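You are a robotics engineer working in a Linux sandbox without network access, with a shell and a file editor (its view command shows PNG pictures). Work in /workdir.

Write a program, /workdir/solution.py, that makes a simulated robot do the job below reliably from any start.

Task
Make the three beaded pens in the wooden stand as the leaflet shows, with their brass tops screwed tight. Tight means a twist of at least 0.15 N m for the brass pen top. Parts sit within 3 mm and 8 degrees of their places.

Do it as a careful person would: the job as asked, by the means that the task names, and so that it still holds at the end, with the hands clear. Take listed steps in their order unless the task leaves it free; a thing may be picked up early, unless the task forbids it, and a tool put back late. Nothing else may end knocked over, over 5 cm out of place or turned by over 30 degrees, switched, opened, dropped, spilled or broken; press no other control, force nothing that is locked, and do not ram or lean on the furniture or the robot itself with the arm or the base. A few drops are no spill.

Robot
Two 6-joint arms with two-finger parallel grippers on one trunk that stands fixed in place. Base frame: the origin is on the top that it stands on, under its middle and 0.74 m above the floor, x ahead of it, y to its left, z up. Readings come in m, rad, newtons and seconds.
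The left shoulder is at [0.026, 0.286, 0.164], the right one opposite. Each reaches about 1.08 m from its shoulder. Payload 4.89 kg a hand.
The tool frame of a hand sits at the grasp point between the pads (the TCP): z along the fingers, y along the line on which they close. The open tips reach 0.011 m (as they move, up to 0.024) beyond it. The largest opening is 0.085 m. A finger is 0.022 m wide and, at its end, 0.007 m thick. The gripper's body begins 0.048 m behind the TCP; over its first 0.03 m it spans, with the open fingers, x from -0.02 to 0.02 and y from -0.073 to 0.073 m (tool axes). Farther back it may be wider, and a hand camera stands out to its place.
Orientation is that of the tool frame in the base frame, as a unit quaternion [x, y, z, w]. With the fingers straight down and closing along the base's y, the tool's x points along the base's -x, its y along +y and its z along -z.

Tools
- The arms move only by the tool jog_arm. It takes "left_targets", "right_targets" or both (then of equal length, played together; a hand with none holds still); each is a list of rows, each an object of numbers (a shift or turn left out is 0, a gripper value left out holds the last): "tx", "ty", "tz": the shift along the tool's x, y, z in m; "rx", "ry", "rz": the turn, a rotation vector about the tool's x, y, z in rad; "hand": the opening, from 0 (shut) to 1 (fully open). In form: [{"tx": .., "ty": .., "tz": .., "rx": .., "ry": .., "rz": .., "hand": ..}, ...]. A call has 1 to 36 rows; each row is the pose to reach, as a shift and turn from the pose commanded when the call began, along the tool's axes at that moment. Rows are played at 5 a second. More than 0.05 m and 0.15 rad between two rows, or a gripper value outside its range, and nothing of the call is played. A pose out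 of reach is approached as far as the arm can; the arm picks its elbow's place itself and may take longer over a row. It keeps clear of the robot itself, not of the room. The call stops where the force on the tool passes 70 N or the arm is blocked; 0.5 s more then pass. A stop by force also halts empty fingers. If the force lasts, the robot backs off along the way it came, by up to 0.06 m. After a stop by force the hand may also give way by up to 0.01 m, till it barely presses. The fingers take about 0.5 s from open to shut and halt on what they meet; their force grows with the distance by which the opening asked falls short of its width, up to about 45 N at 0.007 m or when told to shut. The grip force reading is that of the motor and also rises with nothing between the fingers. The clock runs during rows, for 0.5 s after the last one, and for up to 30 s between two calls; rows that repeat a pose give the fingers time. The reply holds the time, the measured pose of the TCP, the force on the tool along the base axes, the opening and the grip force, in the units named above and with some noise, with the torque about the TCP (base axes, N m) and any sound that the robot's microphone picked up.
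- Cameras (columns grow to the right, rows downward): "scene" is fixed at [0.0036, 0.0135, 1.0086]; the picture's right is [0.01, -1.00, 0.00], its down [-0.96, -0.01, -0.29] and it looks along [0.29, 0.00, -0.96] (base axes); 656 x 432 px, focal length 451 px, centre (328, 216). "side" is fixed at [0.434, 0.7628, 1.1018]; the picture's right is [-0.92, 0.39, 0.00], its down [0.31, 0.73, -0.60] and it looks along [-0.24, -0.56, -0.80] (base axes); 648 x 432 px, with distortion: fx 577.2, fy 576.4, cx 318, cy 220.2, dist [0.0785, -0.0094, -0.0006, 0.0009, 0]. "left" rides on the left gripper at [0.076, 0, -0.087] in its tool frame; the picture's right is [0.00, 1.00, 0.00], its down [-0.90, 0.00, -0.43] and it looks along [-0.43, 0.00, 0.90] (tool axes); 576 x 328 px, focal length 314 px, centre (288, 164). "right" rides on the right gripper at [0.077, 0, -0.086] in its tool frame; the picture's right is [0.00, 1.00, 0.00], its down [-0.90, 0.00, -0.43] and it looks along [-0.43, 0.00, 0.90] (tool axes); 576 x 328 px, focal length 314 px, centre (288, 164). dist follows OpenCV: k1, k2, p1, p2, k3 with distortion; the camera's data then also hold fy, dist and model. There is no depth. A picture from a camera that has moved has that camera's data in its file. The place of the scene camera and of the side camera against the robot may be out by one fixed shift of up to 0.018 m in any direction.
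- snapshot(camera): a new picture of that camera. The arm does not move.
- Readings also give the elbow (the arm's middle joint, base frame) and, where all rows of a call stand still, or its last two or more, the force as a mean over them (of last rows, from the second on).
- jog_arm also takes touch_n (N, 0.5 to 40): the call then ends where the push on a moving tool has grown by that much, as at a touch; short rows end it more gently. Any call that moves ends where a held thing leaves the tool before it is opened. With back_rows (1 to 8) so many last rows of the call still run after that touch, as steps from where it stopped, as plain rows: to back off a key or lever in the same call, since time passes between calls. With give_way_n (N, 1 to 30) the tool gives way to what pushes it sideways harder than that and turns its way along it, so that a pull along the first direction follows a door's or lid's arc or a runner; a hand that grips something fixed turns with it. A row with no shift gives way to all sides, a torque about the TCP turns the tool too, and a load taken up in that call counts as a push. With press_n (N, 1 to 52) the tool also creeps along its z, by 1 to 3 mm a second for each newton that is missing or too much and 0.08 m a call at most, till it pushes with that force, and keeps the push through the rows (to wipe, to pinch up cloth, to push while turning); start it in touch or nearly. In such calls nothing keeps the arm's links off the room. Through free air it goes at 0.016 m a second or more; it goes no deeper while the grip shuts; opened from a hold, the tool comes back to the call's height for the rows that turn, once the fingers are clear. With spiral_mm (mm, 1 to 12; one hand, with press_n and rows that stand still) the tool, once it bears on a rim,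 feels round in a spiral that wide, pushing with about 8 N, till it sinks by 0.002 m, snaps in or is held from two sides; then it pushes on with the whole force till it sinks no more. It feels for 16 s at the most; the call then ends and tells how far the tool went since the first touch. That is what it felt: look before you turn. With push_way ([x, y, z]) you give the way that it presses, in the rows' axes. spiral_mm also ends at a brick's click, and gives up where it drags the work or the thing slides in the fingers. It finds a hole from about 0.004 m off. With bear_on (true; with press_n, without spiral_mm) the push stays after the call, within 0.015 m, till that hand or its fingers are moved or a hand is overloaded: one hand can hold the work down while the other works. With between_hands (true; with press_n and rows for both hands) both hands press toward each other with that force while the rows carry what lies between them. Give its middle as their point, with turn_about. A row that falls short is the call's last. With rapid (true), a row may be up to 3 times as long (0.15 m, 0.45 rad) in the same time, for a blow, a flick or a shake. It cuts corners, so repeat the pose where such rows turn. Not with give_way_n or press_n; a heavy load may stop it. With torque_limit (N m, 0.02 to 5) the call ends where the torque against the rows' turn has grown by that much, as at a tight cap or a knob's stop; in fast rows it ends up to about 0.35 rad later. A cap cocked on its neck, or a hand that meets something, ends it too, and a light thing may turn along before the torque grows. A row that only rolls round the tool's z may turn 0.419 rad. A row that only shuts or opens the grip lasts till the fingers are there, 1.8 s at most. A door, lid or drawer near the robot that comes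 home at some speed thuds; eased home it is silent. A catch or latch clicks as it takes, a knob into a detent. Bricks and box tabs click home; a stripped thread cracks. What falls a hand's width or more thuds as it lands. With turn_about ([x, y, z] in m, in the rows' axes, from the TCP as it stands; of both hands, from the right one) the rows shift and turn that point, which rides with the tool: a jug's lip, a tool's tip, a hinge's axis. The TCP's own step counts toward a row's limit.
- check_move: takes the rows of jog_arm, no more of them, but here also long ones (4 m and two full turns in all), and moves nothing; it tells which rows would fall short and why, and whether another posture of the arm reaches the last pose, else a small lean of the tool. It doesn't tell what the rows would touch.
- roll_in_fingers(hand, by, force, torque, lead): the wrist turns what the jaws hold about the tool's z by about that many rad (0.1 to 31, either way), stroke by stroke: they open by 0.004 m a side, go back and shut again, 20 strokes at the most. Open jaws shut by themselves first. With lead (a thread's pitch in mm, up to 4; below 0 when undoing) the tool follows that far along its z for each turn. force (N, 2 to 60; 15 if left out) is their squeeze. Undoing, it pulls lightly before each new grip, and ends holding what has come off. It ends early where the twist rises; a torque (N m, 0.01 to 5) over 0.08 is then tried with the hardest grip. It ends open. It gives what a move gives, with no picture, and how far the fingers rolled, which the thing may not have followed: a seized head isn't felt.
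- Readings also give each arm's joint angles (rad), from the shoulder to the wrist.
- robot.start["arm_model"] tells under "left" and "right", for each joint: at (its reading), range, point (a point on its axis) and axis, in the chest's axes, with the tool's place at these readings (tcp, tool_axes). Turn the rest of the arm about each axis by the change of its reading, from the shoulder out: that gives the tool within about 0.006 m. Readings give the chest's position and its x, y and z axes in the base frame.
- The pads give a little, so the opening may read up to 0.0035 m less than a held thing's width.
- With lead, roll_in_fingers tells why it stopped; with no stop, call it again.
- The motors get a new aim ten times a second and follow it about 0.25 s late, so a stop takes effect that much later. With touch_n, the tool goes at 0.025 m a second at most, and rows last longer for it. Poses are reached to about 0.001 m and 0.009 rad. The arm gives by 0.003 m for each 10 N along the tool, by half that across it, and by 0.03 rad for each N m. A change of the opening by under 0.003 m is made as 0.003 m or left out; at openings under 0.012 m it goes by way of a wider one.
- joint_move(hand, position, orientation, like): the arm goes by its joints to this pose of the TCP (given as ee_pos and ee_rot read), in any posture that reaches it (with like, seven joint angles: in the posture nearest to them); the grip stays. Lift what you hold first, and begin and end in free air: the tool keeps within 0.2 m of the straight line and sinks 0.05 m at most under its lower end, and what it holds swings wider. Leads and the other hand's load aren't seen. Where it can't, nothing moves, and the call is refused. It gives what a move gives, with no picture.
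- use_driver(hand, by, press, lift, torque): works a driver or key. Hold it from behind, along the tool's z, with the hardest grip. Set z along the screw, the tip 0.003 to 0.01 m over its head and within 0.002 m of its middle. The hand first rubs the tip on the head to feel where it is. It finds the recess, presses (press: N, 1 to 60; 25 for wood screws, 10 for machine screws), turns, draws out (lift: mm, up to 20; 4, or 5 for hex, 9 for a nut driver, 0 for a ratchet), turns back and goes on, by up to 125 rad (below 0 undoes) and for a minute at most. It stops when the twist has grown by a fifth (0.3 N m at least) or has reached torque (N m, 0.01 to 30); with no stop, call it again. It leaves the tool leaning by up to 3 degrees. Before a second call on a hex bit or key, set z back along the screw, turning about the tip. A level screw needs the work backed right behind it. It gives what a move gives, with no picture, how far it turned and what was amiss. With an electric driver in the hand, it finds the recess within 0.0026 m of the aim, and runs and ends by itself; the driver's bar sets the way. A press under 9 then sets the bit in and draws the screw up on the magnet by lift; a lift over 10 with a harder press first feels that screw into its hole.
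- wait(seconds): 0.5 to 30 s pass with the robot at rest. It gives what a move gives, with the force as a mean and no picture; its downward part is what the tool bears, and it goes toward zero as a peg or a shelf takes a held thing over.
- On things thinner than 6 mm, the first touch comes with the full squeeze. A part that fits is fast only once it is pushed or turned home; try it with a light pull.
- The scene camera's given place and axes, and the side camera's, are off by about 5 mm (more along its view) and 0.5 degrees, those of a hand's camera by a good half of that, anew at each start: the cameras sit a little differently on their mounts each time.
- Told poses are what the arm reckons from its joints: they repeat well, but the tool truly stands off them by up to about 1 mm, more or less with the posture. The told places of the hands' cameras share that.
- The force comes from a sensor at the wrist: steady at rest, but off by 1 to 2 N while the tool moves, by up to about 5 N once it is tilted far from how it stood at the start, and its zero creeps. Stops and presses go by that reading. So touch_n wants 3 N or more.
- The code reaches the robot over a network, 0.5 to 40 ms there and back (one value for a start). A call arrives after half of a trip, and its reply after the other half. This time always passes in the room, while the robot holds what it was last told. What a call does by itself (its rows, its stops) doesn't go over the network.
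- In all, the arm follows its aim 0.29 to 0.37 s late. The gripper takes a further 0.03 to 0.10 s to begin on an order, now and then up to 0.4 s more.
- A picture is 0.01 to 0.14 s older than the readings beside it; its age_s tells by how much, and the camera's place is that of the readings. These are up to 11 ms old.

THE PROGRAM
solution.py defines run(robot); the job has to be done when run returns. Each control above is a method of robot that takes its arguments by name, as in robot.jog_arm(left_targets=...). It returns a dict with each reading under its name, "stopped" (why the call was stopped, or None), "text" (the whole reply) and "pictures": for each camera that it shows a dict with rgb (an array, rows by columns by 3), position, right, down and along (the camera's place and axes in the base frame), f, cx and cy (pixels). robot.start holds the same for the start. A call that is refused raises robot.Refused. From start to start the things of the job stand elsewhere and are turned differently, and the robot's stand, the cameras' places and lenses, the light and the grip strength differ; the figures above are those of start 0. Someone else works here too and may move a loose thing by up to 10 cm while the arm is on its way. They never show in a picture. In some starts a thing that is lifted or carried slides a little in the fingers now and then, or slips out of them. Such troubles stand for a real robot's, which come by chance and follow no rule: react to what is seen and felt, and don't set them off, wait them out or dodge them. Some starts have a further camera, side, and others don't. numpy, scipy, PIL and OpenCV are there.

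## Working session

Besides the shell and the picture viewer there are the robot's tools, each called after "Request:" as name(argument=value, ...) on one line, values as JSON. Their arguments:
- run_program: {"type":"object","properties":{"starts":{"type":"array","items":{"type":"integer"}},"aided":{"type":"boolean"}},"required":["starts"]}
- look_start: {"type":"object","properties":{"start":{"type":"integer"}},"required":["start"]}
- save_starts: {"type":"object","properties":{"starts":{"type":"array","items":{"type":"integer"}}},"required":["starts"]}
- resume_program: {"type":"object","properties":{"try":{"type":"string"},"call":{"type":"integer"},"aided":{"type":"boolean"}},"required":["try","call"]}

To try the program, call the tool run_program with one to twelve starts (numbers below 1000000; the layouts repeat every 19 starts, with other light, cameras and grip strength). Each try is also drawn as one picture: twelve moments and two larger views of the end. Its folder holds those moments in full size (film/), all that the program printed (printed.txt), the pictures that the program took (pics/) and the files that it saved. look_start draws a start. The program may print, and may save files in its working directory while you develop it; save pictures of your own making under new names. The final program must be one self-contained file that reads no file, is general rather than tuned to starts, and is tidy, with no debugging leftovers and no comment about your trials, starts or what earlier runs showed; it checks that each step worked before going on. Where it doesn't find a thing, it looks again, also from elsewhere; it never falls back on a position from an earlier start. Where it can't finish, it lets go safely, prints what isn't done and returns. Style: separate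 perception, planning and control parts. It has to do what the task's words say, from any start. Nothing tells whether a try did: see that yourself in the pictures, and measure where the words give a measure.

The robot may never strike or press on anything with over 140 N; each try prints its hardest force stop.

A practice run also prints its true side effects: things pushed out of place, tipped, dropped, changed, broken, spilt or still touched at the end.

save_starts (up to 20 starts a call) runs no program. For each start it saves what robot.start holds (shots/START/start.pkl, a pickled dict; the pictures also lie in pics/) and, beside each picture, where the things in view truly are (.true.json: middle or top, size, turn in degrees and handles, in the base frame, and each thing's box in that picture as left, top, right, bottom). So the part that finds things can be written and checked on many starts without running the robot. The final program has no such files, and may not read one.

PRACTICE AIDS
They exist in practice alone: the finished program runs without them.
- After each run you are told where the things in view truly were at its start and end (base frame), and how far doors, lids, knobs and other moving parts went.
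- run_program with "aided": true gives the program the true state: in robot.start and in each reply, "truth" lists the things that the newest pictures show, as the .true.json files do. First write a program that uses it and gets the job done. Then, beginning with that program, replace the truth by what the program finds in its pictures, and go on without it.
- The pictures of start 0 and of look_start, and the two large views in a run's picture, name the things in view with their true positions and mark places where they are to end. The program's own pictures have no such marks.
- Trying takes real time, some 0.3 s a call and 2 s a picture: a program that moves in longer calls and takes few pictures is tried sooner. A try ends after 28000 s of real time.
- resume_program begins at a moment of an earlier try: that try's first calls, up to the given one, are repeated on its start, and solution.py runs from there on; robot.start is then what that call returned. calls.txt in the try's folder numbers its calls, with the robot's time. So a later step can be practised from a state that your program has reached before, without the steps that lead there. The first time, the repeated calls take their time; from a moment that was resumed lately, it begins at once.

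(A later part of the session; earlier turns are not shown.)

```bash
cd /workdir; wc -l src/*.py; cat src/c_view.py src/f_close.py
```

```text
   110 src/a_head.py
   103 src/b_kit.py
   227 src/c_view.py
    54 src/d_lens.py
   193 src/e_survey.py
   195 src/f_close.py
   150 src/g_scene.py
   150 src/p_arm.py
   154 src/q_path.py
   298 src/q_plan.py
   121 src/r_rig.py
   175 src/s_crew.py
   350 src/t_job.py
  2280 total
# =============================================================================
# Perception: pictures
# =============================================================================

# Hues as (log red/green, log blue/green) against the table's, and how pale a sheen may make them.
HUES = {
    "table": (-0.01, 0.01, 1.0), "white": (0.08, 0.01, 1.0), "board": (0.20, -0.23, 0.65),
    "walnut": (0.35, -0.19, 0.65), "red": (1.15, 0.07, 0.6), "pink": (0.50, 0.12, 0.6),
    "orange": (0.70, -0.52, 0.65), "yellow": (0.28, -0.80, 0.55), "purple": (0.36, 0.57, 0.5),
    "blue": (-0.26, 0.46, 0.45), "teal": (-0.41, -0.05, 0.55), "green": (-0.42, -0.34, 0.45),
    "navy": (0.08, 0.25, 0.55), "brass": (0.35, -0.90, 0.5), "gold": (0.45, -0.90, 0.6)}
LOOKALIKES = ({"yellow", "brass", "gold"}, {"blue", "navy"})
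HUE_STEP, HUE_CELLS = 0.0125, 256


def hue_of(rgb):
    return np.log((rgb[..., [0, 2]] + 6.0) / (rgb[..., 1:2] + 6.0))


@functools.cache
def hue_tables():
    """For each colour, a table over all hues of how surely they are that colour."""
    scale = (np.arange(HUE_CELLS) - HUE_CELLS // 2) * HUE_STEP
    white = np.array(HUES["white"][:2])
    hues = np.stack(np.meshgrid(scale, scale, indexing="ij"), -1) - white
    fits = {}
    for name, (*hue, palest) in HUES.items():
        full = hue - white
        strength = np.clip(hues @ full / max(full @ full, 1e-9), palest, 1.6 if palest < 1 else 1)
        spread = 0.03 + 0.08 * length(full) * strength
        miss = np.linalg.norm(hues - strength[..., None] * full, axis=-1) / spread
        fits[name] = (1 + miss ** 2 / 4) ** -3
    tables = {}
    for name, fit in fits.items():
        alike = next((group for group in LOOKALIKES if name in group), {name})
        rivals = sum(f for rival, f in fits.items() if rival not in alike)
        tables[name] = (fit / (fit + rivals + 0.002)).astype(np.float32)
    return tables


class Lens(NamedTuple):
    """A hand camera's pose in the tool frame, and the hue that it gives the table."""
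    mount: Pose
    cast: np.ndarray = np.zeros(2)


def finger_blocks(opening):
    """Convex pieces of the fingers in the tool frame."""
    gap, tip = opening / 2, tip_reach(opening)
    pad = list(itertools.product((-0.011, 0.011), (gap, gap + 0.007), (tip, tip - 0.038)))
    back = list(itertools.product((-0.008, 0.008), (gap + 0.002, gap + 0.013), (tip - 0.010, tip - 0.038)))
    link = list(itertools.product((-0.015, 0.015), (gap + 0.002, gap + 0.030), (tip - 0.036, tip - 0.055)))
    return [np.array(block) * [1, side, 1] for block in (pad, back, link) for side in (1, -1)]


class Shot(NamedTuple):
    """A picture of a hand camera, that hand's pose and opening, and balls that cover the arms."""
    picture: dict
    hand: Pose
    opening: float
    arms: np.ndarray = np.empty((0, 4))


class View:
    """A shot, with the means to relate it to the base frame."""

    def __init__(self, shot, lens):
        picture, self.hand, self.opening, arms = shot
        self.camera = self.hand.carry(lens.mount)
        self.focal, self.centre = picture["f"], np.array([picture["cx"], picture["cy"]]) - 0.5
        self.rgb = picture["rgb"].astype(np.float32)
        cells = (hue_of(cv2.GaussianBlur(self.rgb, (0, 0), 0.7)) - lens.cast) / HUE_STEP + HUE_CELLS // 2
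        self.hue_cells = tuple(np.moveaxis(np.clip(cells.round(), 0, HUE_CELLS - 1).astype(np.uint8), -1, 0))
        self.free = np.ones(self.rgb.shape[:2], np.float32)
        for block in finger_blocks(self.opening):
            self.hide(self.hand.to_base(block))
        for ball in arms[self.camera.to_local(arms[:, :3])[:, 2] > arms[:, 3]]:
            rim = circle(ball[3], 0, 12)
            self.hide(ball[:3] + np.vstack([rim, rim[:, [2, 0, 1]], rim[:, [0, 2, 1]]]))

    def in_hand(self):
        """The same view, related to the tool frame instead."""
        twin = copy.copy(self)
        twin.hand, twin.camera = ORIGIN, self.hand.inverse().carry(self.camera)
        return twin

    def project(self, points):
        local = self.camera.to_local(points)
        return self.centre + self.focal * local[..., :2] / np.maximum(local[..., 2:], 1e-3)

    def scale(self, point):
        """Pixels to the metre at a point."""
        return self.focal / self.camera.to_local(point)[..., 2]

    def hide(self, body):
        """Mark the picture of a convex body as not to be looked at."""
        hull = cv2.convexHull(np.clip(self.project(body), -1e4, 1e4).round().astype(np.int32))
        cv2.fillConvexPoly(self.free, hull, 0)

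    def likeness(self, colour):
        return hue_tables()[colour][self.hue_cells]

    def holes(self):
        """High in small dark spots."""
        grey = cv2.GaussianBlur(self.rgb.sum(-1), (0, 0), 0.6) + 10
        around = cv2.morphologyEx(grey, cv2.MORPH_CLOSE, cv2.getStructuringElement(cv2.MORPH_ELLIPSE, (17, 17)))
        return np.clip(2 * (1 - grey / around), 0, 1)

    def streaks(self):
        """High in thin upright lines of any colour."""
        smooth = cv2.GaussianBlur(self.rgb, (0, 0), 0.7)
        around = ndimage.median_filter(smooth, (1, 19, 1))
        return np.clip(4 * np.linalg.norm(smooth - around, axis=-1) / (np.linalg.norm(around, axis=-1) + 40), 0, 1)

    def shows(self, points):
        return sample(self.free, self.project(points)) > 0.99


def sample(image, uv):
    """The image at the given pixel places; zero outside of it."""
    places = np.asarray(uv, np.float32)
    values = cv2.remap(image, places.reshape(len(places), -1, 2), None, cv2.INTER_LINEAR)
    return values.reshape(places.shape[:-1] + image.shape[2:])


# =============================================================================
# Perception: fitting outlines to edges
# =============================================================================

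class Trace(NamedTuple):
    """An outline to look for: points of a body, their outward normals in the view, and a map
    that is high inside of the outline."""
    view: View
    points: np.ndarray
    normals: np.ndarray
    inside: np.ndarray
    masked: bool = True


def silhouette(view, pose, points, spacing=3.0):
    """Points of a convex body along its outline in a view, and the outward normals there."""
    uv = view.project(pose.to_base(points))
    hull = cv2.convexHull(uv.astype(np.float32), returnPoints=False)[:, 0]
    hull = np.append(hull, hull[0])
    sides = np.diff(uv[hull], axis=0)
    run = np.concatenate([[0], np.cumsum(np.linalg.norm(sides, axis=1))])
    count = int(np.clip(run[-1] / spacing, 12, 120))
    marks = (np.arange(count) + 0.5) * run[-1] / count
    k = np.searchsorted(run, marks) - 1
    share = ((marks - run[k]) / np.diff(run)[k])[:, None]
    return ((1 - share) * points[hull[k]] + share * points[hull[k + 1]],
            unit(sides[k])[:, ::-1] * [1, -1])


def find_edges(trace, uv, reach):
    """How far out along the normals the edge lies, how clear it is (0 to 1), and where it can be seen."""
    offsets = np.arange(-reach - 2, reach + 2.1, 0.5)
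    rays = uv[:, None] + offsets[:, None] * trace.normals[:, None]
    along = trace.normals[:, None, ::-1] * [1, -1]
    colour, inside = (sum(sample(image, rays + k * along) for k in (-1, 0, 1)) / 3
                      for image in (trace.view.rgb, trace.inside))
    steep = np.linalg.norm(colour[:, 5:-3] - colour[:, 3:-5], axis=-1)
    drop = np.maximum(inside[:, :-8] - inside[:, 8:], 0)
    score = steep * drop * np.exp(-0.5 * (offsets[4:-4] / reach) ** 2)
    near = np.abs(np.arange(score.shape[1]) - score.argmax(1)[:, None]) <= 2
    peak = near * np.maximum(steep - 0.5 * (near * steep).max(1, keepdims=True), 0) + 1e-9
    field_of_view = trace.view.free if trace.masked else np.ones_like(trace.view.free)
    seen = sample(field_of_view, rays[:, len(offsets) // 2 - 4:len(offsets) // 2 + 5]).min(1) > 0.99
    return peak @ offsets[4:-4] / peak.sum(1), (near * drop).max(1) * seen, seen


class Fit(NamedTuple):
    """A pose, with the numbers of outline points that lie on a clear edge and that are in sight."""
    pose: Pose
    hits: float
    seen: int

    @property
    def support(self):
        return self.hits / max(self.seen, 8)

    @property
    def merit(self):
        return 2 * self.hits - self.seen


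def fit_outlines(traces_of, guess, ways, reaches):
    """Move a body from the pose guess till its outlines lie on edges.

    ways has one row for each way that it may move: a shift and a turn (base axes) of one
    likely size. reaches tells how many pixels to search in each round.
    """
    def moved(x):
        step = x @ ways
        return Pose(guess.p + step[:3], turn(step[3:]) @ guess.R)

    def heights(x):
        pose = moved(x)
        return np.concatenate([(t.view.project(pose.to_base(t.points)) * t.normals).sum(1) for t in traces])

    x = np.zeros(len(ways))
    for reach in reaches:
        pose = moved(x)
        traces = traces_of(pose)
        found = [find_edges(t, t.view.project(pose.to_base(t.points)), reach) for t in traces]
        offsets, clear, seen = map(np.concatenate, zip(*found))
        now = heights(x)
        slopes = np.column_stack([(heights(x + 0.01 * way) - now) / 0.01 for way in np.eye(len(x))])
        change, misses = np.zeros_like(x), offsets
        for width in (reach, reach / 2, reach / 4, reach / 4):
            weights = clear / (1 + (misses / max(width, 0.5)) ** 2) ** 2
            change = np.linalg.solve((slopes.T * weights) @ slopes + np.eye(len(x)),
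                                     (slopes.T * weights) @ offsets - x)
            misses = offsets - slopes @ change
        x = x + change
    hits = np.minimum(clear / 0.4, 1) * np.exp(-0.5 * (misses / 0.7) ** 2)
    return Fit(moved(x), float(hits.sum()), int(seen.sum()))


def freedom(shifts, turns=(0, 0, 0), axes=np.eye(3)):
    """Ways to move along and about the given axes, by the given likely sizes."""
    ways = np.diag([*shifts, *turns]) @ np.kron(np.eye(2), axes.T)
    return ways[ways.any(1)]


# =============================================================================
# Perception: close looks
# =============================================================================

BARE_STRETCH, BARE_ROD = (-0.005, PEN_SHOULDER - 0.018), PEN_SHOULDER + 0.008
PEN_LEANS = 0.02 * np.array([[0, -0.02, 0, 1, 0, 0], [0.02, 0, 0, 0, 1, 0]])


def facing_ends(view, shape, pose):
    """The open ends of a part that a view looks into."""
    return [end for end in shape.open_ends if end * pose.R[:, 2] @ unit(view.camera.p - pose.p) > 0.25]


def part_traces(views, kind, mouths=True):
    """What to look for of a bead or top: its outline and the mouths of its hole."""
    shape, insides = kind.shape, [view.likeness(kind.colour) for view in views]

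    def traces(pose):
        found = [Trace(view, *silhouette(view, pose, shape.points), inside) for view, inside in zip(views, insides)]
        for view in views if mouths else ():
            for end in facing_ends(view, shape, pose):
                rim = circle(MOUTH_RADIUS, end * shape.half, shape.sides)
                found.append(Trace(view, *silhouette(view, pose, rim, 1.5), view.holes))
        return found

    return traces


def mouth_seen(views, shape, pose):
    """Whether a view shows a dark hole where a mouth of the part should be."""
    return any(sample(view.holes, view.project(pose.to_base(circle(0.0015, end * shape.half)))).mean() > 0.3
               for view in views for end in facing_ends(view, shape, pose))


def resting_attitudes(shape):
    """The ways in which a part may rest, to start a fit from."""
    ways = spins_of(shape)
    if len(shape.open_ends) == 1:
        ways.append(turn([np.pi, 0, 0]))
    for tilt in (0.55, 1.15, np.pi / 2) if shape is ROUND else (np.pi / 2,):
        ways += [turn_z(yaw) @ turn([tilt, 0, 0]) for yaw in np.arange(12) * np.pi / 6]
    return ways


def study_part(views, kind, place):
    """The best fit of a bead or top that lies near a place, in whatever attitude."""
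    loose = freedom([0.005, 0.005, 0.003 if len(views) > 1 else 0.001])
    middle = fit_outlines(part_traces(views, kind, mouths=False), Pose(place, np.eye(3)), loose, (14, 8, 4)).pose.p
    traces = part_traces(views, kind)
    ways = freedom([0.002, 0.002, 0.002 if len(views) > 1 else 0.001], [0.15, 0.15, 0.2])
    fits = [fit_outlines(traces, Pose(middle, R), ways, (5, 3, 2)) for R in resting_attitudes(kind.shape)]
    best = fit_outlines(traces, max(fits, key=lambda fit: fit.merit).pose, ways, (3, 2, 2))
    if best.pose.R[2, 2] < 0 and len(kind.shape.open_ends) == 2:
        return best._replace(pose=Pose(best.pose.p, best.pose.R @ turn([np.pi, 0, 0])))
    return best


def side_trace(view, pose, radius, low, high, inside):
    """The two long edges of a cylinder on the axis of pose, between two heights on that axis."""
    across = unit(np.cross(UP, pose.to_local(view.camera.p)))
    ends = view.project(pose.to_base([low * UP, high * UP, low * UP + radius * across]))
    normal = unit(ends[1] - ends[0])[::-1] * [1, -1]
    normal *= np.sign(normal @ (ends[2] - ends[0]))
    axis = np.outer(np.linspace(low, high, int(np.clip(length(ends[1] - ends[0]) / 2.5, 4, 24))), UP)
    return Trace(view, np.vstack([axis + radius * across, axis - radius * across]),
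                 np.repeat([normal, -normal], len(axis), 0), inside)


def fit_barrel(views, kind, guess, stretch, ways, reaches):
    """Fit a stretch of a pen's barrel. Its glossy sides mirror what is near, so the colour along its middle rates it."""
    likenesses = [view.likeness(kind.colour) for view in views]
    insides = [(likeness + cv2.dilate(likeness, np.ones((1, 7)))) / 2 for likeness in likenesses]

    def traces(pose):
        return [side_trace(view, pose, BARREL.radius, *stretch, inside) for view, inside in zip(views, insides)]

    pose = fit_outlines(traces, guess, ways, reaches).pose
    middle = pose.to_base(np.outer(np.linspace(*stretch, 16), UP))
    colour = np.concatenate([sample(likeness, view.project(middle))[view.shows(middle)]
                             for view, likeness in zip(views, likenesses)])
    return Fit(pose, float(colour.sum()), len(colour))


def fit_rod(views, guess, low, ways, reaches):
    """Fit a pen's rod from a height on the pen to its end."""
    return fit_outlines(lambda pose: [side_trace(view, pose, ROD_RADIUS, low, PEN_END - 0.001, view.streaks)
                                      for view in views], guess, ways, reaches)


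def study_pen(views, kind, place):
    """The best fit of a bare pen that stands near a place."""
    barrel = fit_barrel(views, kind, Pose(place, np.eye(3)), BARE_STRETCH,
                        freedom([0.006, 0.006, 0], [0.01, 0.01, 0]), (14, 8, 4, 2))
    ways = np.vstack([freedom([0.0005, 0.0005, 0]), PEN_LEANS])
    rod = fit_rod(views, barrel.pose, BARE_ROD, ways, (5, 3, 2))
    return barrel._replace(pose=rod.pose, hits=barrel.hits * (1 + rod.support))


def shift_of(view, thing):
    """How far a thing stands from where it was seen before; None if it is gone."""
    if thing.kind.shape is BARREL:
        fit = fit_rod([view], thing.pose, BARE_ROD, freedom([0, 0.002, 0], axes=view.hand.R), (8, 4, 2))
    else:
        fit = fit_outlines(part_traces([view], thing.kind), thing.pose, freedom([0.002, 0.002, 0]), (8, 4, 2, 2))
    return fit.pose.p - thing.pose.p if fit.support > 0.4 else None


def as_gripped(thing, hand):
    """A thing as the shut fingers of a hand hold it: midway, and straight if it has straight sides."""
    p, R = hand.inverse().carry(thing.pose)
    if thing.kind.shape not in (ROUND, DISC):
        R = leaning(R[:, 2] * [1, 0, 1], R[:, 2]) @ R
    return Thing(thing.kind, Pose(p * [1, 0, 1], R))


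def spins_of(shape):
    return [turn_z(spin) for spin in ((0, 0.35, 0.7) if shape is FACETED else (0,))]


def study_held(views, held):
    """The fit, in the tool frame, of a part between the fingers."""
    views, shape = [view.in_hand() for view in views], held.kind.shape
    if shape is BARREL:
        return fit_barrel(views, held.kind, held.pose, (PEN_POINT + 0.015, 0.02),
                          freedom([0, 0.0003, 0], [0.005, 0, 0]), (6, 3, 2))
    ways = freedom([0.003, 0.0005, 0.0002], [0.1 if shape in (ROUND, DISC) else 0.02, 0.12, 0.2])
    return max((fit_outlines(part_traces(views, held.kind), Pose(held.pose.p, held.pose.R @ spin), ways,
                             (10, 5, 3, 2, 2)) for spin in spins_of(shape)), key=lambda fit: fit.merit)


def study_stacked(views, kind, place, depth_doubt=0.0005):
    """The fit of a bead or top that sits on a rod near a place."""
    ways = freedom([0.003, 0.003, depth_doubt], [0, 0, 0.3 * (kind.shape is FACETED)])
    traces = part_traces(views, kind, mouths=False)
    return max((fit_outlines(traces, Pose(place, spin), ways, (10, 5, 3, 2)) for spin in spins_of(kind.shape)),
               key=lambda fit: fit.merit)


def stack_height(beads):
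    """The top of some beads on a pen, above the middle of its barrel."""
    return PEN_SHOULDER + sum(2 * kind.shape.half for kind in beads)


def study_seated(views, socket, kind, bare):
    """The fit of the barrel of a pen in the stand, where it may lean."""
    return fit_barrel(views, kind, Pose(np.array([*socket[:2], SEATED_PEN_HEIGHT]), np.eye(3)),
                      BARE_STRETCH if bare else (-0.005, 0.014),
                      np.vstack([PEN_LEANS, freedom([0.0006, 0.0006, 0])]), (6, 3, 2))


def lean_toward(socket, point):
    """The attitude of a pen in a socket whose axis passes through a point."""
    return leaning(point - [*socket[:2], SEATED_PEN_HEIGHT - 0.02])


def study_last(views, socket, stack, depth_doubt=0.0005):
    """The fit of the last part of a stack, and the height on the pen at which its middle belongs."""
    fit = study_seated(views, socket, stack[0], len(stack) == 1)
    if len(stack) == 1:
        rod = fit_rod(views, fit.pose, BARE_ROD, freedom([0.001, 0.001, 0]), (5, 3, 2))
        return max(fit, rod, key=lambda either: either.support)._replace(pose=rod.pose), 0.0
    last = stack[-1].shape
    height = PEN_END - TOP_RESTS_BY + last.half if last is TOP else stack_height(stack[1:]) - last.half
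    return study_stacked(views, stack[-1], fit.pose.to_base(height * UP), depth_doubt), height


def last_in_place(views, socket, stack):
    fit, _ = study_last(views, socket, stack, 0.003 if stack[-1].shape is TOP else 0.0005)
    return fit.support > 0.4 and fit.hits > 6


def study_rod(views, socket, stack):
    """The pose of a pen with its beads in the stand; None if it is not seen there."""
    fit, height = study_last(views, socket, stack)
    if fit.support < 0.3:
        return None
    if not height:
        return fit.pose
    R, low = lean_toward(socket, fit.pose.p), min(stack_height(stack[1:]) + 0.006, PEN_END - 0.005)
    return fit_rod(views, Pose(fit.pose.p - R @ (height * UP), R), low, freedom([0.0004, 0.0004, 0]), (2, 2)).pose


def study_top(views, socket, stack):
    """The pose of the top on a pen, with z along the pen; None if it is not seen there."""
    fit, _ = study_last(views, socket, stack, 0.003)
    return Pose(fit.pose.p, lean_toward(socket, fit.pose.p)) if fit.support > 0.45 and fit.hits > 20 else None


def barrel_aside(view, kind, place):
    """How far a pen's barrel stands from a place, along the line on which the fingers close; or None."""
    fit = fit_barrel([view], kind, Pose(place, np.eye(3)), (-0.012, 0.015),
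                     freedom([0, 0.003, 0], [0.02, 0, 0], view.hand.R), (12, 6, 3, 2))
    return fit.pose.p - place if fit.support > 0.4 else None
```

```bash
cd /workdir; cat src/s_crew.py
```

```text
# =============================================================================
# Control: moving among the things, and looking at them
# =============================================================================

class Crew:
    """Both arms with their cameras, and the scene that these keep up to date."""
    SAFE_HEIGHT = 0.36

    def __init__(self, robot):
        self.rig, self.scene = Rig(robot), Scene()
        self.lenses, self.rounds = {}, itertools.count()

    def room(self, hand, opening=None, skip=()):
        state = self.rig.state(hand)
        return Room(self.rig.arms, hand, state._replace(opening=opening or state.opening),
                    self.rig.state(other(hand)), obstacles_of(self.scene, skip))

    def try_going(self, hand, goals, opening=None, skip=(), onward=np.zeros(3)):
        """Go by a clear way to the first of the goals that has one, and from which the arm can also
        shift by onward. Returns that goal, or None."""
        narrower = opening if opening and opening < self.rig.opening(hand) - 0.003 else None
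        room, start = self.room(hand, narrower, skip), self.rig.pose(hand)
        ways = ((goal, legs) for search, count in ((room.routes, 16), (room.detours, 2))
                for goal in goals[:count] for legs in itertools.islice(search(start, goal), 2))
        for goal, legs in ways:
            if not self.rig.agrees(hand, [pose for leg in legs for pose in leg] + line(goal, goal.moved(onward))):
                continue
            if stopped := self.rig.follow(hand, legs, opening=narrower):
                raise Trouble(f"the {hand} arm was stopped on its way: {stopped}")
            if opening and opening > self.rig.opening(hand) + 0.003:
                self.rig.grip(hand, opening)
            return goal
        return None

    def go(self, hand, goals, *how, **more):
        goal = self.try_going(hand, goals, *how, **more)
        if goal is None:
            raise Trouble(f"the {hand} arm has no clear way")
        return goal

    def park(self, hand, place=None):
        """Send a hand to a park. The other hand first leaves if it could be shut in or bars the way."""
        side, mate = self.rig.arms[hand].side, other(hand)
        place = place or parks(side)[0]
        opening = None if self.rig.held[hand] else LOOK_OPENING
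        if length(self.rig.pose(hand).p - place.p) < 0.01:
            return
        if side * self.rig.pose(mate).p[1] > 0.12:
            self.try_going(mate, parks(-side))
        if not self.try_going(hand, [place], opening):
            self.go(mate, parks(-side))
            self.go(hand, [place], opening)

    def make_room(self, hand, plan, opening, skip=()):
        """Park the other hand where plan(room) finds options for this one, and return these."""
        mate = self.rig.pose(other(hand))
        choices = rooms(self.rig.arms, hand, HandState(ORIGIN, opening), obstacles_of(self.scene, skip))
        for place, room in sorted(choices[:3], key=lambda choice: length(choice[0].p - mate.p) > 0.01) + choices[3:]:
            if options := plan(room):
                self.park(other(hand), place)
                return options
        raise Trouble(f"the {hand} arm has no room to work")

    def look(self, hand):
        return View(self.rig.shoot(hand), self.lenses[hand])

    def look_at(self, hand, place, taken=(), skip=()):
        """A close view of a place, from another side than that of the tool poses taken."""
        opening = None if self.rig.held[hand] else LOOK_OPENING
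        room = self.room(hand, opening, skip)
        self.go(hand, look_poses(room, place, self.rig.pose(hand), taken), opening, skip)
        return self.look(hand)

    def rise(self):
        """Lift both hands straight up, above all that stands on the table."""
        for hand in HANDS:
            pose = self.rig.pose(hand)
            if pose.p[2] < self.SAFE_HEIGHT - 0.005:
                self.rig.slide(hand, pose.at_height(self.SAFE_HEIGHT), 0.03)

    def back_off(self, hand):
        """Draw a hand back from whatever it is at; it keeps hold of a loose part."""
        pose, held = self.rig.pose(hand), self.rig.held[hand]
        if pose.p[2] > 0.22 or self.room(hand).gaps([pose])[0] > 0.02:
            return
        if not held and self.rig.opening(hand) < SCREW_OPENING - 0.003:
            self.rig.grip(hand, SCREW_OPENING)
        way = -pose.R[:, 2] if angle_between(pose.R[:, 2], -UP) > 0.8 else UP
        self.rig.follow(hand, [line(pose, pose.moved(0.06 * way))], 0.012)

    def survey(self):
        """Look over the whole table with both hands, each time from elsewhere."""
        round_, views = next(self.rounds), []
        for hand in sorted(HANDS, key=lambda hand: -abs(self.rig.pose(hand).p[1])):
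            self.park(other(hand))
            opening, shots = None if self.rig.held[hand] else MAX_OPENING, []
            for station in survey_poses(self.rig.arms[hand].side, round_):
                if (self.room(hand, opening).clearance([station]) > Room.TRAVEL_MARGIN
                        and self.try_going(hand, [station], opening)):
                    shots.append(self.rig.shoot(hand))
            if hand not in self.lenses:
                self.lenses[hand] = calibrate(shots)
            views += [View(shot, self.lenses[hand]) for shot in shots]
        self.scene.take_in(views)

    def looker_for(self, place, planned=()):
        """Choose a hand that sees a place from many sides, and park the other one out of its way.

        planned lists pairs of a hand and the other one's park that are to be preferred.
        """
        arms, obstacles, counts = self.rig.arms, obstacles_of(self.scene), []
        hands = sorted(HANDS, key=lambda hand: (0.3 * length(self.rig.pose(hand).p - place) - arms[hand].side * place[1]
                                                + bool(self.rig.held[hand])))
        pairs = [*planned, *((hand, park) for hand in hands for park in parks(-arms[hand].side))]
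        for hand, park in pairs:
            room = Room(arms, hand, HandState(ORIGIN, LOOK_OPENING), HandState(park, LOOK_OPENING), obstacles)
            counts.append(len(look_poses(room, place, self.rig.pose(hand))))
            if counts[-1] >= 60:
                break
        hand, park = pairs[np.argmax(counts)]
        self.park(other(hand), park)
        return hand

    def inspect(self, thing):
        """Look at a loose thing from several sides and renew its pose; False if it is not there."""
        ways = reaches(self.rig.arms, self.scene, thing, self.rig.poses())
        hand, kind, views = self.looker_for(thing.pose.p, [way[:2] for way in ways[:1]]), thing.kind, []
        study = study_pen if kind.shape is BARREL else study_part
        while len(views) < 4:
            views.append(self.look_at(hand, thing.pose.p, [view.hand for view in views]))
            self.scene.mask(views[-1])
            if len(views) == 1:
                places = [place for _, place in self.scene.spot(views, kind) if length(place - thing.pose.p) < 0.015]
                thing.pose = Pose(places[0], thing.pose.R) if places else thing.pose
                continue
            fit = study(views, kind, thing.pose.p)
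            if fit.support < 0.3:
                return False
            if fit.support > 0.55 and (kind.shape is not ROUND or mouth_seen(views, ROUND, fit.pose)):
                thing.pose = fit.pose
                self.scene.refine_around(views, thing)
                self.scene.settle(thing)
                return True
        return False

    def find(self, kind):
        """A loose part of a kind, seen from close by."""
        for thing in [thing for thing in self.scene.loose if thing.kind == kind][:4]:
            if self.inspect(thing):
                return thing
            self.scene.forget(lambda other_thing: other_thing is thing)
        raise Trouble(f"the {kind.name} was not found")

    def stack_views(self, index, hand=None):
        """Ever longer lists of close views of what stands in a socket, from two sides to four."""
        place, views = self.scene.above(index, ROD_END_HEIGHT), []
        hand = hand or self.looker_for(place)
        while len(views) < 4:
            views.append(self.look_at(hand, place, [view.hand for view in views]))
            if len(views) > 1:
                self.scene.confirm_stand(views)
                yield views

    def recount(self, index):
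        """See how far the pen in a socket has really got."""
        stack, parts = self.scene.stacks[index], RECIPE[index]
        stack[:] = stack or parts[:1]
        for views in self.stack_views(index):
            counts = range(min(len(stack) + 1, len(parts)), 0, -1)
            count = next((n for n in counts if last_in_place(views, self.scene.socket(index), parts[:n])), 0)
            if count >= len(stack):
                break
        stack[:] = parts[:count]
```

```bash
cd /workdir; cat src/t_job.py
```

```text
# =============================================================================
# Control: the steps of the job
# =============================================================================

SHUT = 0.0


class Fitter:
    """Fetches pens, beads and tops, and puts them in their places."""

    def __init__(self, crew):
        self.crew, self.rig, self.scene = crew, crew.rig, crew.scene

    def approach(self, thing):
        """Bring a hand over a thing, ready to take it; returns the hand and its grasp."""
        ways = reaches(self.rig.arms, self.scene, thing, self.rig.poses())
        for _ in range(24):
            if not ways:
                break
            hand, park, grasp = way = ways[0]
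            self.crew.park(other(hand), park)
            if self.crew.try_going(hand, [grasp.pose.moved(grasp.back)], LOOK_OPENING, [thing], -1.04 * grasp.back):
                return hand, grasp
            ways = [reach for reach in ways if not reach.resembles(way)]
        raise Trouble(f"no hand can take the {thing.kind.name}")

    def take(self, thing):
        """Pick up a thing that has been inspected; returns the hand that holds it."""
        hand, grasp = self.approach(thing)
        shift = shift_of(self.crew.look(hand), thing)
        if shift is None:
            raise Trouble(f"the {thing.kind.name} is no longer where it was")
        thing.pose = thing.pose.moved(shift)
        start, far = grasp.pose.moved(shift + 0.85 * grasp.back), 0.85 * length(grasp.back)
        self.rig.play(hand, [start, start], grasp.opening)
        if self.rig.feel_along(hand, start, -unit(grasp.back), [(far - 0.018, 0.005), (far, 0.003)]) < far - 0.002:
            raise Trouble(f"the fingers met something on their way to the {thing.kind.name}")
        self.rig.grip(hand, SHUT)
        if not self.rig.feels(hand, thing.kind):
            raise Trouble(f"the fingers missed the {thing.kind.name}")
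        self.rig.held[hand] = as_gripped(thing, self.rig.pose(hand))
        self.scene.forget(lambda loose: loose is thing)
        self.rig.slide(hand, grasp.pose.moved(shift + grasp.back), 0.012)
        return hand

    def set_down(self, hand):
        """Put the bead or top that a hand holds on the open table, as nearly upright as can be."""
        held = self.rig.held[hand]
        opening = held.kind.shape.width + 0.012

        def plan(room):
            spots = free_spots(self.scene, self.rig.pose(hand).p * [1, 0.7, 0])
            return next(filter(None, (set_down_poses(room, held, spot) for spot in spots[:120:4])), None)

        goals = [pose.moved(0.03 * UP) for pose in self.crew.make_room(hand, plan, opening)]
        above = self.crew.go(hand, goals, onward=-0.032 * UP)
        self.rig.feel_along(hand, above, -UP, [(0.024, 0.005), (0.032, 0.001)], 4.0)
        place = self.rig.pose(hand).to_base(held.pose.p) * [1, 1, 0] + held.kind.shape.half * UP
        self.rig.let_go(hand, opening)
        self.rig.slide(hand, above.moved(0.015 * UP), 0.01)
        self.scene.loose.insert(0, Thing(held.kind, Pose(place, np.eye(3))))

    def fetch(self, kind):
        """Get a part into a hand, upright; returns that hand."""
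        for _ in range(4):
            thing = self.crew.find(kind)
            hand = self.take(thing)
            if thing.upright:
                return hand
            self.set_down(hand)
        raise Trouble(f"the {kind.name} could not be set upright")

    def aim(self, hand, index, mouth, seat):
        """Bring a held part over a socket or rod, looking at both from two sides.

        mouth and seat are the heights of the part's middle where it begins to go in and where it
        ends. Returns the two views and the yaw at which the hand can go down.
        """
        held, hover = self.rig.held[hand], mouth + 0.022

        def plan(room):
            return placing_yaws(room, held, self.scene.above(index, seat), hover - seat, self.rig.pose(hand))

        yaws = self.crew.make_room(hand, plan, held.kind.shape.width + 0.008, [index])
        goals = [aligned(held, self.scene.above(index, hover), UP, yaw) for yaw in yaws]
        views = [self.crew.look_at(hand, self.scene.above(index, mouth - held.kind.shape.half), goals[:1])]
        goal = self.crew.go(hand, goals, onward=(seat - hover - 0.003) * UP)
        views.append(self.crew.look(hand))
        fit = study_held(views, held)
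        if fit.support < 0.3:
            raise Trouble(f"the {held.kind.name} does not sit in the fingers as it should")
        held.pose = fit.pose
        for view in views:
            view.hide(view.hand.carry(held.pose).to_base(1.05 * held.kind.shape.points))
        self.scene.confirm_stand(views)
        return views, yaws[[pose is goal for pose in goals].index(True)]

    def lower(self, hand, mouth, axis, yaw, depth, enough):
        """Lower a held part along axis from where its middle is at mouth, by depth at most; returns by how much.

        Where it meets something before it has gone in by enough, it is lifted and tried a little aside.
        """
        held, run_up = self.rig.held[hand], 0.004
        stretches = [(run_up + min(0.004, depth), 0.0012), (run_up + depth - 0.004, 0.005),
                     (run_up + depth + 0.0015, 0.0012)]
        for aside in ((0, 0), (1, 0), (-1, 0), (0, 1), (0, -1), (2, 0), (-2, 0)):
            self.rig.slide(hand, aligned(held, mouth + 0.011 * axis, axis, yaw))
            R = self.rig.pose(hand).R
            start = Pose(mouth + run_up * axis + R @ (np.array([*aside, 0]) * 0.0012 - held.pose.p), R)
            self.rig.slide(hand, start)
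            went = self.rig.feel_along(hand, start, -axis, stretches, 4.0) - run_up
            if went > enough:
                return went
            self.rig.slide(hand, start)
        raise Trouble(f"the {held.kind.name} would not go in")

    def withdraw(self, hand, index, axis, rise):
        """Let go of a part that has been fitted, and lift the hand off it."""
        self.scene.stacks[index].append(self.rig.held[hand].kind)
        self.rig.let_go(hand, self.rig.opening(hand) + 0.009)
        self.rig.slide(hand, self.rig.pose(hand).moved(rise * axis), 0.015)

    def fit_pen(self, hand, index):
        mouth = SOCKETS[index, 2] - PEN_POINT
        _, yaw = self.aim(hand, index, mouth, SEATED_PEN_HEIGHT)
        depth = mouth - SEATED_PEN_HEIGHT
        self.lower(hand, self.scene.above(index, mouth), UP, yaw, depth, depth - 0.012)
        self.withdraw(hand, index, UP, 0.085)

    def fit_on_rod(self, hand, index):
        shape, stack = self.rig.held[hand].kind.shape, self.scene.stacks[index]
        depth = TOP_RESTS_BY if shape is TOP else PEN_END - stack_height(stack[1:])
        views, yaw = self.aim(hand, index, ROD_END_HEIGHT + shape.half, ROD_END_HEIGHT + shape.half - depth)
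        rod = study_rod(views, self.scene.socket(index), stack)
        if rod is None:
            raise Trouble(f"the {stack[0].name} is not in the stand as it should be")
        axis = rod.R[:, 2]
        went = self.lower(hand, rod.to_base((PEN_END + shape.half) * UP), axis, yaw, depth, min(depth / 2, 0.008))
        self.withdraw(hand, index, axis, went + 0.04)

    def add(self, index):
        """Put the next part of a pen in its place, and see that it is there."""
        stack = self.scene.stacks[index]
        kind, count = RECIPE[index][len(stack)], len(stack)
        hand = next((hand for hand in HANDS if self.rig.held[hand]), None)
        if hand and self.rig.held[hand].kind != kind:
            self.set_down(hand)
            hand = None
        hand = hand or self.fetch(kind)
        (self.fit_pen if kind.shape is BARREL else self.fit_on_rod)(hand, index)
        if not last_in_place([self.crew.look(hand)], self.scene.socket(index), stack):
            self.crew.recount(index)
        if len(stack) <= count:
            raise Trouble(f"the {kind.name} did not stay in its place")
        self.scene.forget(lambda thing: thing.kind not in self.scene.wanted())


class Tightener:
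    """Screws the tops home with one hand while the other keeps the pen from spinning."""
    SNUG_TWIST, SURE_TWIST, FULL_TWIST = 0.08, 0.18, 0.21

    def __init__(self, crew):
        self.crew, self.rig, self.scene = crew, crew.rig, crew.scene

    def hold_barrel(self, index):
        """Grip a pen below its beads; returns the teamwork chosen."""
        kind = RECIPE[index][0]
        for teamwork in teamworks(self.rig.arms, self.scene, index)[:8]:
            hand, hold = teamwork.holder, teamwork.hold
            back = -HOLD_RUN_UP * hold.R[:, 2]
            self.crew.park(other(hand))
            if self.crew.try_going(hand, [hold.moved(back)], HOLD_OPENING, onward=-back):
                break
        else:
            raise Trouble(f"the hands cannot both reach the {kind.name}")
        aside = barrel_aside(self.crew.look(hand), kind, self.scene.above(index, HOLD_HEIGHT))
        if aside is None:
            raise Trouble(f"the {kind.name} is no longer where it was")
        start, far = hold.moved(0.8 * back + aside), 0.8 * HOLD_RUN_UP
        self.rig.slide(hand, start)
        if self.rig.feel_along(hand, start, hold.R[:, 2], [(far, 0.004)], 8.0) < far - 0.003:
            raise Trouble(f"the fingers met something on their way to the {kind.name}")
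        self.rig.grip(hand, SHUT)
        if not self.rig.feels(hand, kind):
            raise Trouble(f"the fingers missed the {kind.name}")
        return teamwork

    def locate_top(self, index, hand):
        """The pose of the top on a pen, with z along the pen."""
        for views in self.crew.stack_views(index, hand):
            if top := study_top(views[-3:], self.scene.socket(index), RECIPE[index]):
                return top
        raise Trouble(f"the top of the {RECIPE[index][0].name} was not seen")

    def straddle(self, hand, top, yaws):
        """Bring the open fingers down on both sides of a top, at the first of the yaws that can be reached."""
        axis = top.R[:, 2]
        goals = [screw_pose(top.p + 0.04 * axis, axis, yaw) for yaw in yaws]
        start = self.crew.go(hand, goals, SCREW_OPENING, onward=-0.045 * axis).moved(-0.01 * axis)
        self.rig.slide(hand, start)
        if self.rig.feel_along(hand, start, -axis, [(0.03, 0.004)]) < 0.028:
            raise Trouble("the fingers met something on their way to a brass top")
        return start.moved(-0.03 * axis)

    def grip_top(self, hand):
        self.rig.grip(hand, SHUT)
        if not self.rig.feels(hand, BRASS_TOP):
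            raise Trouble("the fingers missed a brass top")

    def spin(self, hand, angle):
        """Turn a gripped top quickly, following its thread down; whether it turned lightly all the way."""
        sink = 0.0002 + THREAD_PITCH * angle / (2 * np.pi)
        rows = [{"tz": sink, "rz": float(mark)} for mark in np.linspace(0, angle, int(angle / 0.36) + 2)]
        return not self.rig.jog(hand, rows, torque_limit=self.SNUG_TWIST)

    def wring(self, hand, angle, idle):
        """Turn a gripped top in small steps till it is tight; returns the twist that it bore at rest.

        idle is the wrist's torque with the fingers open.
        """
        twists = [0.0]
        for _ in range(int(angle / 0.06)):
            self.rig.jog(hand, [{"rz": 0.06}] * 3)
            twists.append(float((idle - self.rig.torque(hand)) @ self.rig.pose(hand).R[:, 2]))
            if twists[-1] > self.FULL_TWIST and twists[-2] > self.SURE_TWIST:
                break
        return max(map(np.mean, zip(twists, twists[1:])))

    def screw(self, hand, start, span):
        """Turn the top between the fingers, in strokes of span from the tool pose start, till it is tight."""
        turned, snug, twists = 0.0, False, []
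        while turned < 2.5 * np.pi * (TOP_SEATS_BY - TOP_RESTS_BY) / THREAD_PITCH:
            idle, roll = self.rig.torque(hand), self.rig.roll(hand)
            self.grip_top(hand)
            twist = self.wring(hand, min(span, 0.8), idle) if snug else 0.0
            snug = twist > self.SNUG_TWIST if snug else not self.spin(hand, span)
            angle = abs(self.rig.roll(hand) - roll)
            self.rig.grip(hand, SCREW_OPENING)
            twists.append(twist)
            if twist > self.SURE_TWIST or sum(twist > TIGHT_TWIST for twist in twists) >= 3:
                return
            turned += angle
            start = start.moved(THREAD_PITCH * angle / (2 * np.pi) * start.R[:, 2] * (not twist))
            self.rig.jog(hand, [{"rz": float(mark)} for mark in np.linspace(0, -angle, int(angle / 0.4) + 2)[1:]])
            self.rig.play(hand, [start] * 3)
        raise Trouble("a brass top does not get tight")

    def tighten(self, index):
        holder, _, (high, low) = self.hold_barrel(index)
        turner = other(holder)
        top = self.locate_top(index, turner)
        start = self.straddle(turner, top, np.arange(high, low + 0.9, -0.26))
        span = (bearing(-start.R[:, 0]) - low) % (2 * np.pi)
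        self.screw(turner, start, min(span, high - low))
        self.crew.back_off(turner)
        self.crew.go(turner, parks(self.rig.arms[turner].side))
        self.crew.back_off(holder)

    def straighten(self, index):
        """See that a finished pen stands straight in its socket, with its top screwed down."""
        for _ in range(4):
            hand = self.crew.looker_for(self.scene.above(index, ROD_END_HEIGHT))
            top = self.locate_top(index, hand)
            lean = top.p - self.scene.above(index, top.p[2])
            if length(lean) < 0.002:
                return
            held = Thing(BRASS_TOP, screw_pose(top.p, UP, 0.0).inverse().carry(Pose(top.p, np.eye(3))))
            room = self.crew.room(hand, SCREW_OPENING, [index])
            start = self.straddle(hand, top, placing_yaws(room, held, top.p, 0.04, self.rig.pose(hand)))
            self.grip_top(hand)
            self.rig.slide(hand, Pose(start.p - lean, leaning(UP, top.R[:, 2]) @ start.R), 0.002)
            self.crew.back_off(hand)
        raise Trouble(f"the {RECIPE[index][0].name} does not stay upright")


class Job:
    """The steps of the leaflet in their order, each tried again after a fresh look where it fails."""
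    TRIES = 6

    def __init__(self, robot):
        self.crew = Crew(robot)
        self.fitter, self.tightener = Fitter(self.crew), Tightener(self.crew)
        self.tight, self.straight = set(), set()

    def steps_left(self):
        """What is still to do, as (words, socket, action, the set that records it)."""
        pens = list(enumerate(parts[0].name for parts in RECIPE))
        return ([(f"place the {RECIPE[index][layer].name} of socket {index + 1}", index, self.fitter.add, set())
                 for layer in range(len(RECIPE[0])) for index, _ in pens
                 if len(self.crew.scene.stacks[index]) <= layer]
                + [(f"tighten the top of the {name}", index, self.tightener.tighten, self.tight)
                   for index, name in pens if index not in self.tight]
                + [(f"check that the {name} stands straight", index, self.tightener.straighten, self.straight)
                   for index, name in pens if index not in self.straight])

    def regroup(self, index, failures):
        """Back off, and look at the table and at the pen in work anew."""
        rig, scene = self.crew.rig, self.crew.scene
        for hand in sorted(HANDS, key=lambda hand: -rig.pose(hand).p[2]):
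            self.crew.back_off(hand)
        for hand in HANDS:
            if rig.held[hand] and rig.held[hand].kind.shape is not BARREL and failures % 2 == 0:
                self.fitter.set_down(hand)
        wanted = scene.wanted()
        self.crew.survey()
        if scene.stacks[index] or failures > 1:
            self.crew.recount(index)
        if len(scene.wanted()) > len(wanted):
            self.crew.survey()

    def work(self):
        failures, setback = collections.Counter(), False
        self.crew.rise()
        while steps := self.steps_left():
            words, index, action, done = steps[0]
            try:
                if not self.crew.scene.boards:
                    self.crew.survey()
                elif setback:
                    self.regroup(index, failures[words])
                else:
                    action(index)
                    done.add(index)
                setback = False
            except Trouble:
                failures[words] += 1
                setback = True
                if failures[words] >= self.TRIES:
                    raise

    def finish(self):
        """Put down what is still held, and take the hands away."""
        for hand in sorted(HANDS, key=lambda hand: -self.crew.rig.pose(hand).p[2]):
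            self.crew.back_off(hand)
        for hand in HANDS:
            if self.crew.rig.held[hand]:
                self.fitter.set_down(hand)
        for hand in HANDS:
            self.crew.park(hand)


def run(robot):
    job = Job(robot)
    for part in (job.work, job.finish):
        try:
            part()
        except Trouble as trouble:
            print(f"Gave up: {trouble}.")
    if steps := job.steps_left():
        print("Not done:", "; ".join(words for words, *_ in steps) + ".")
```

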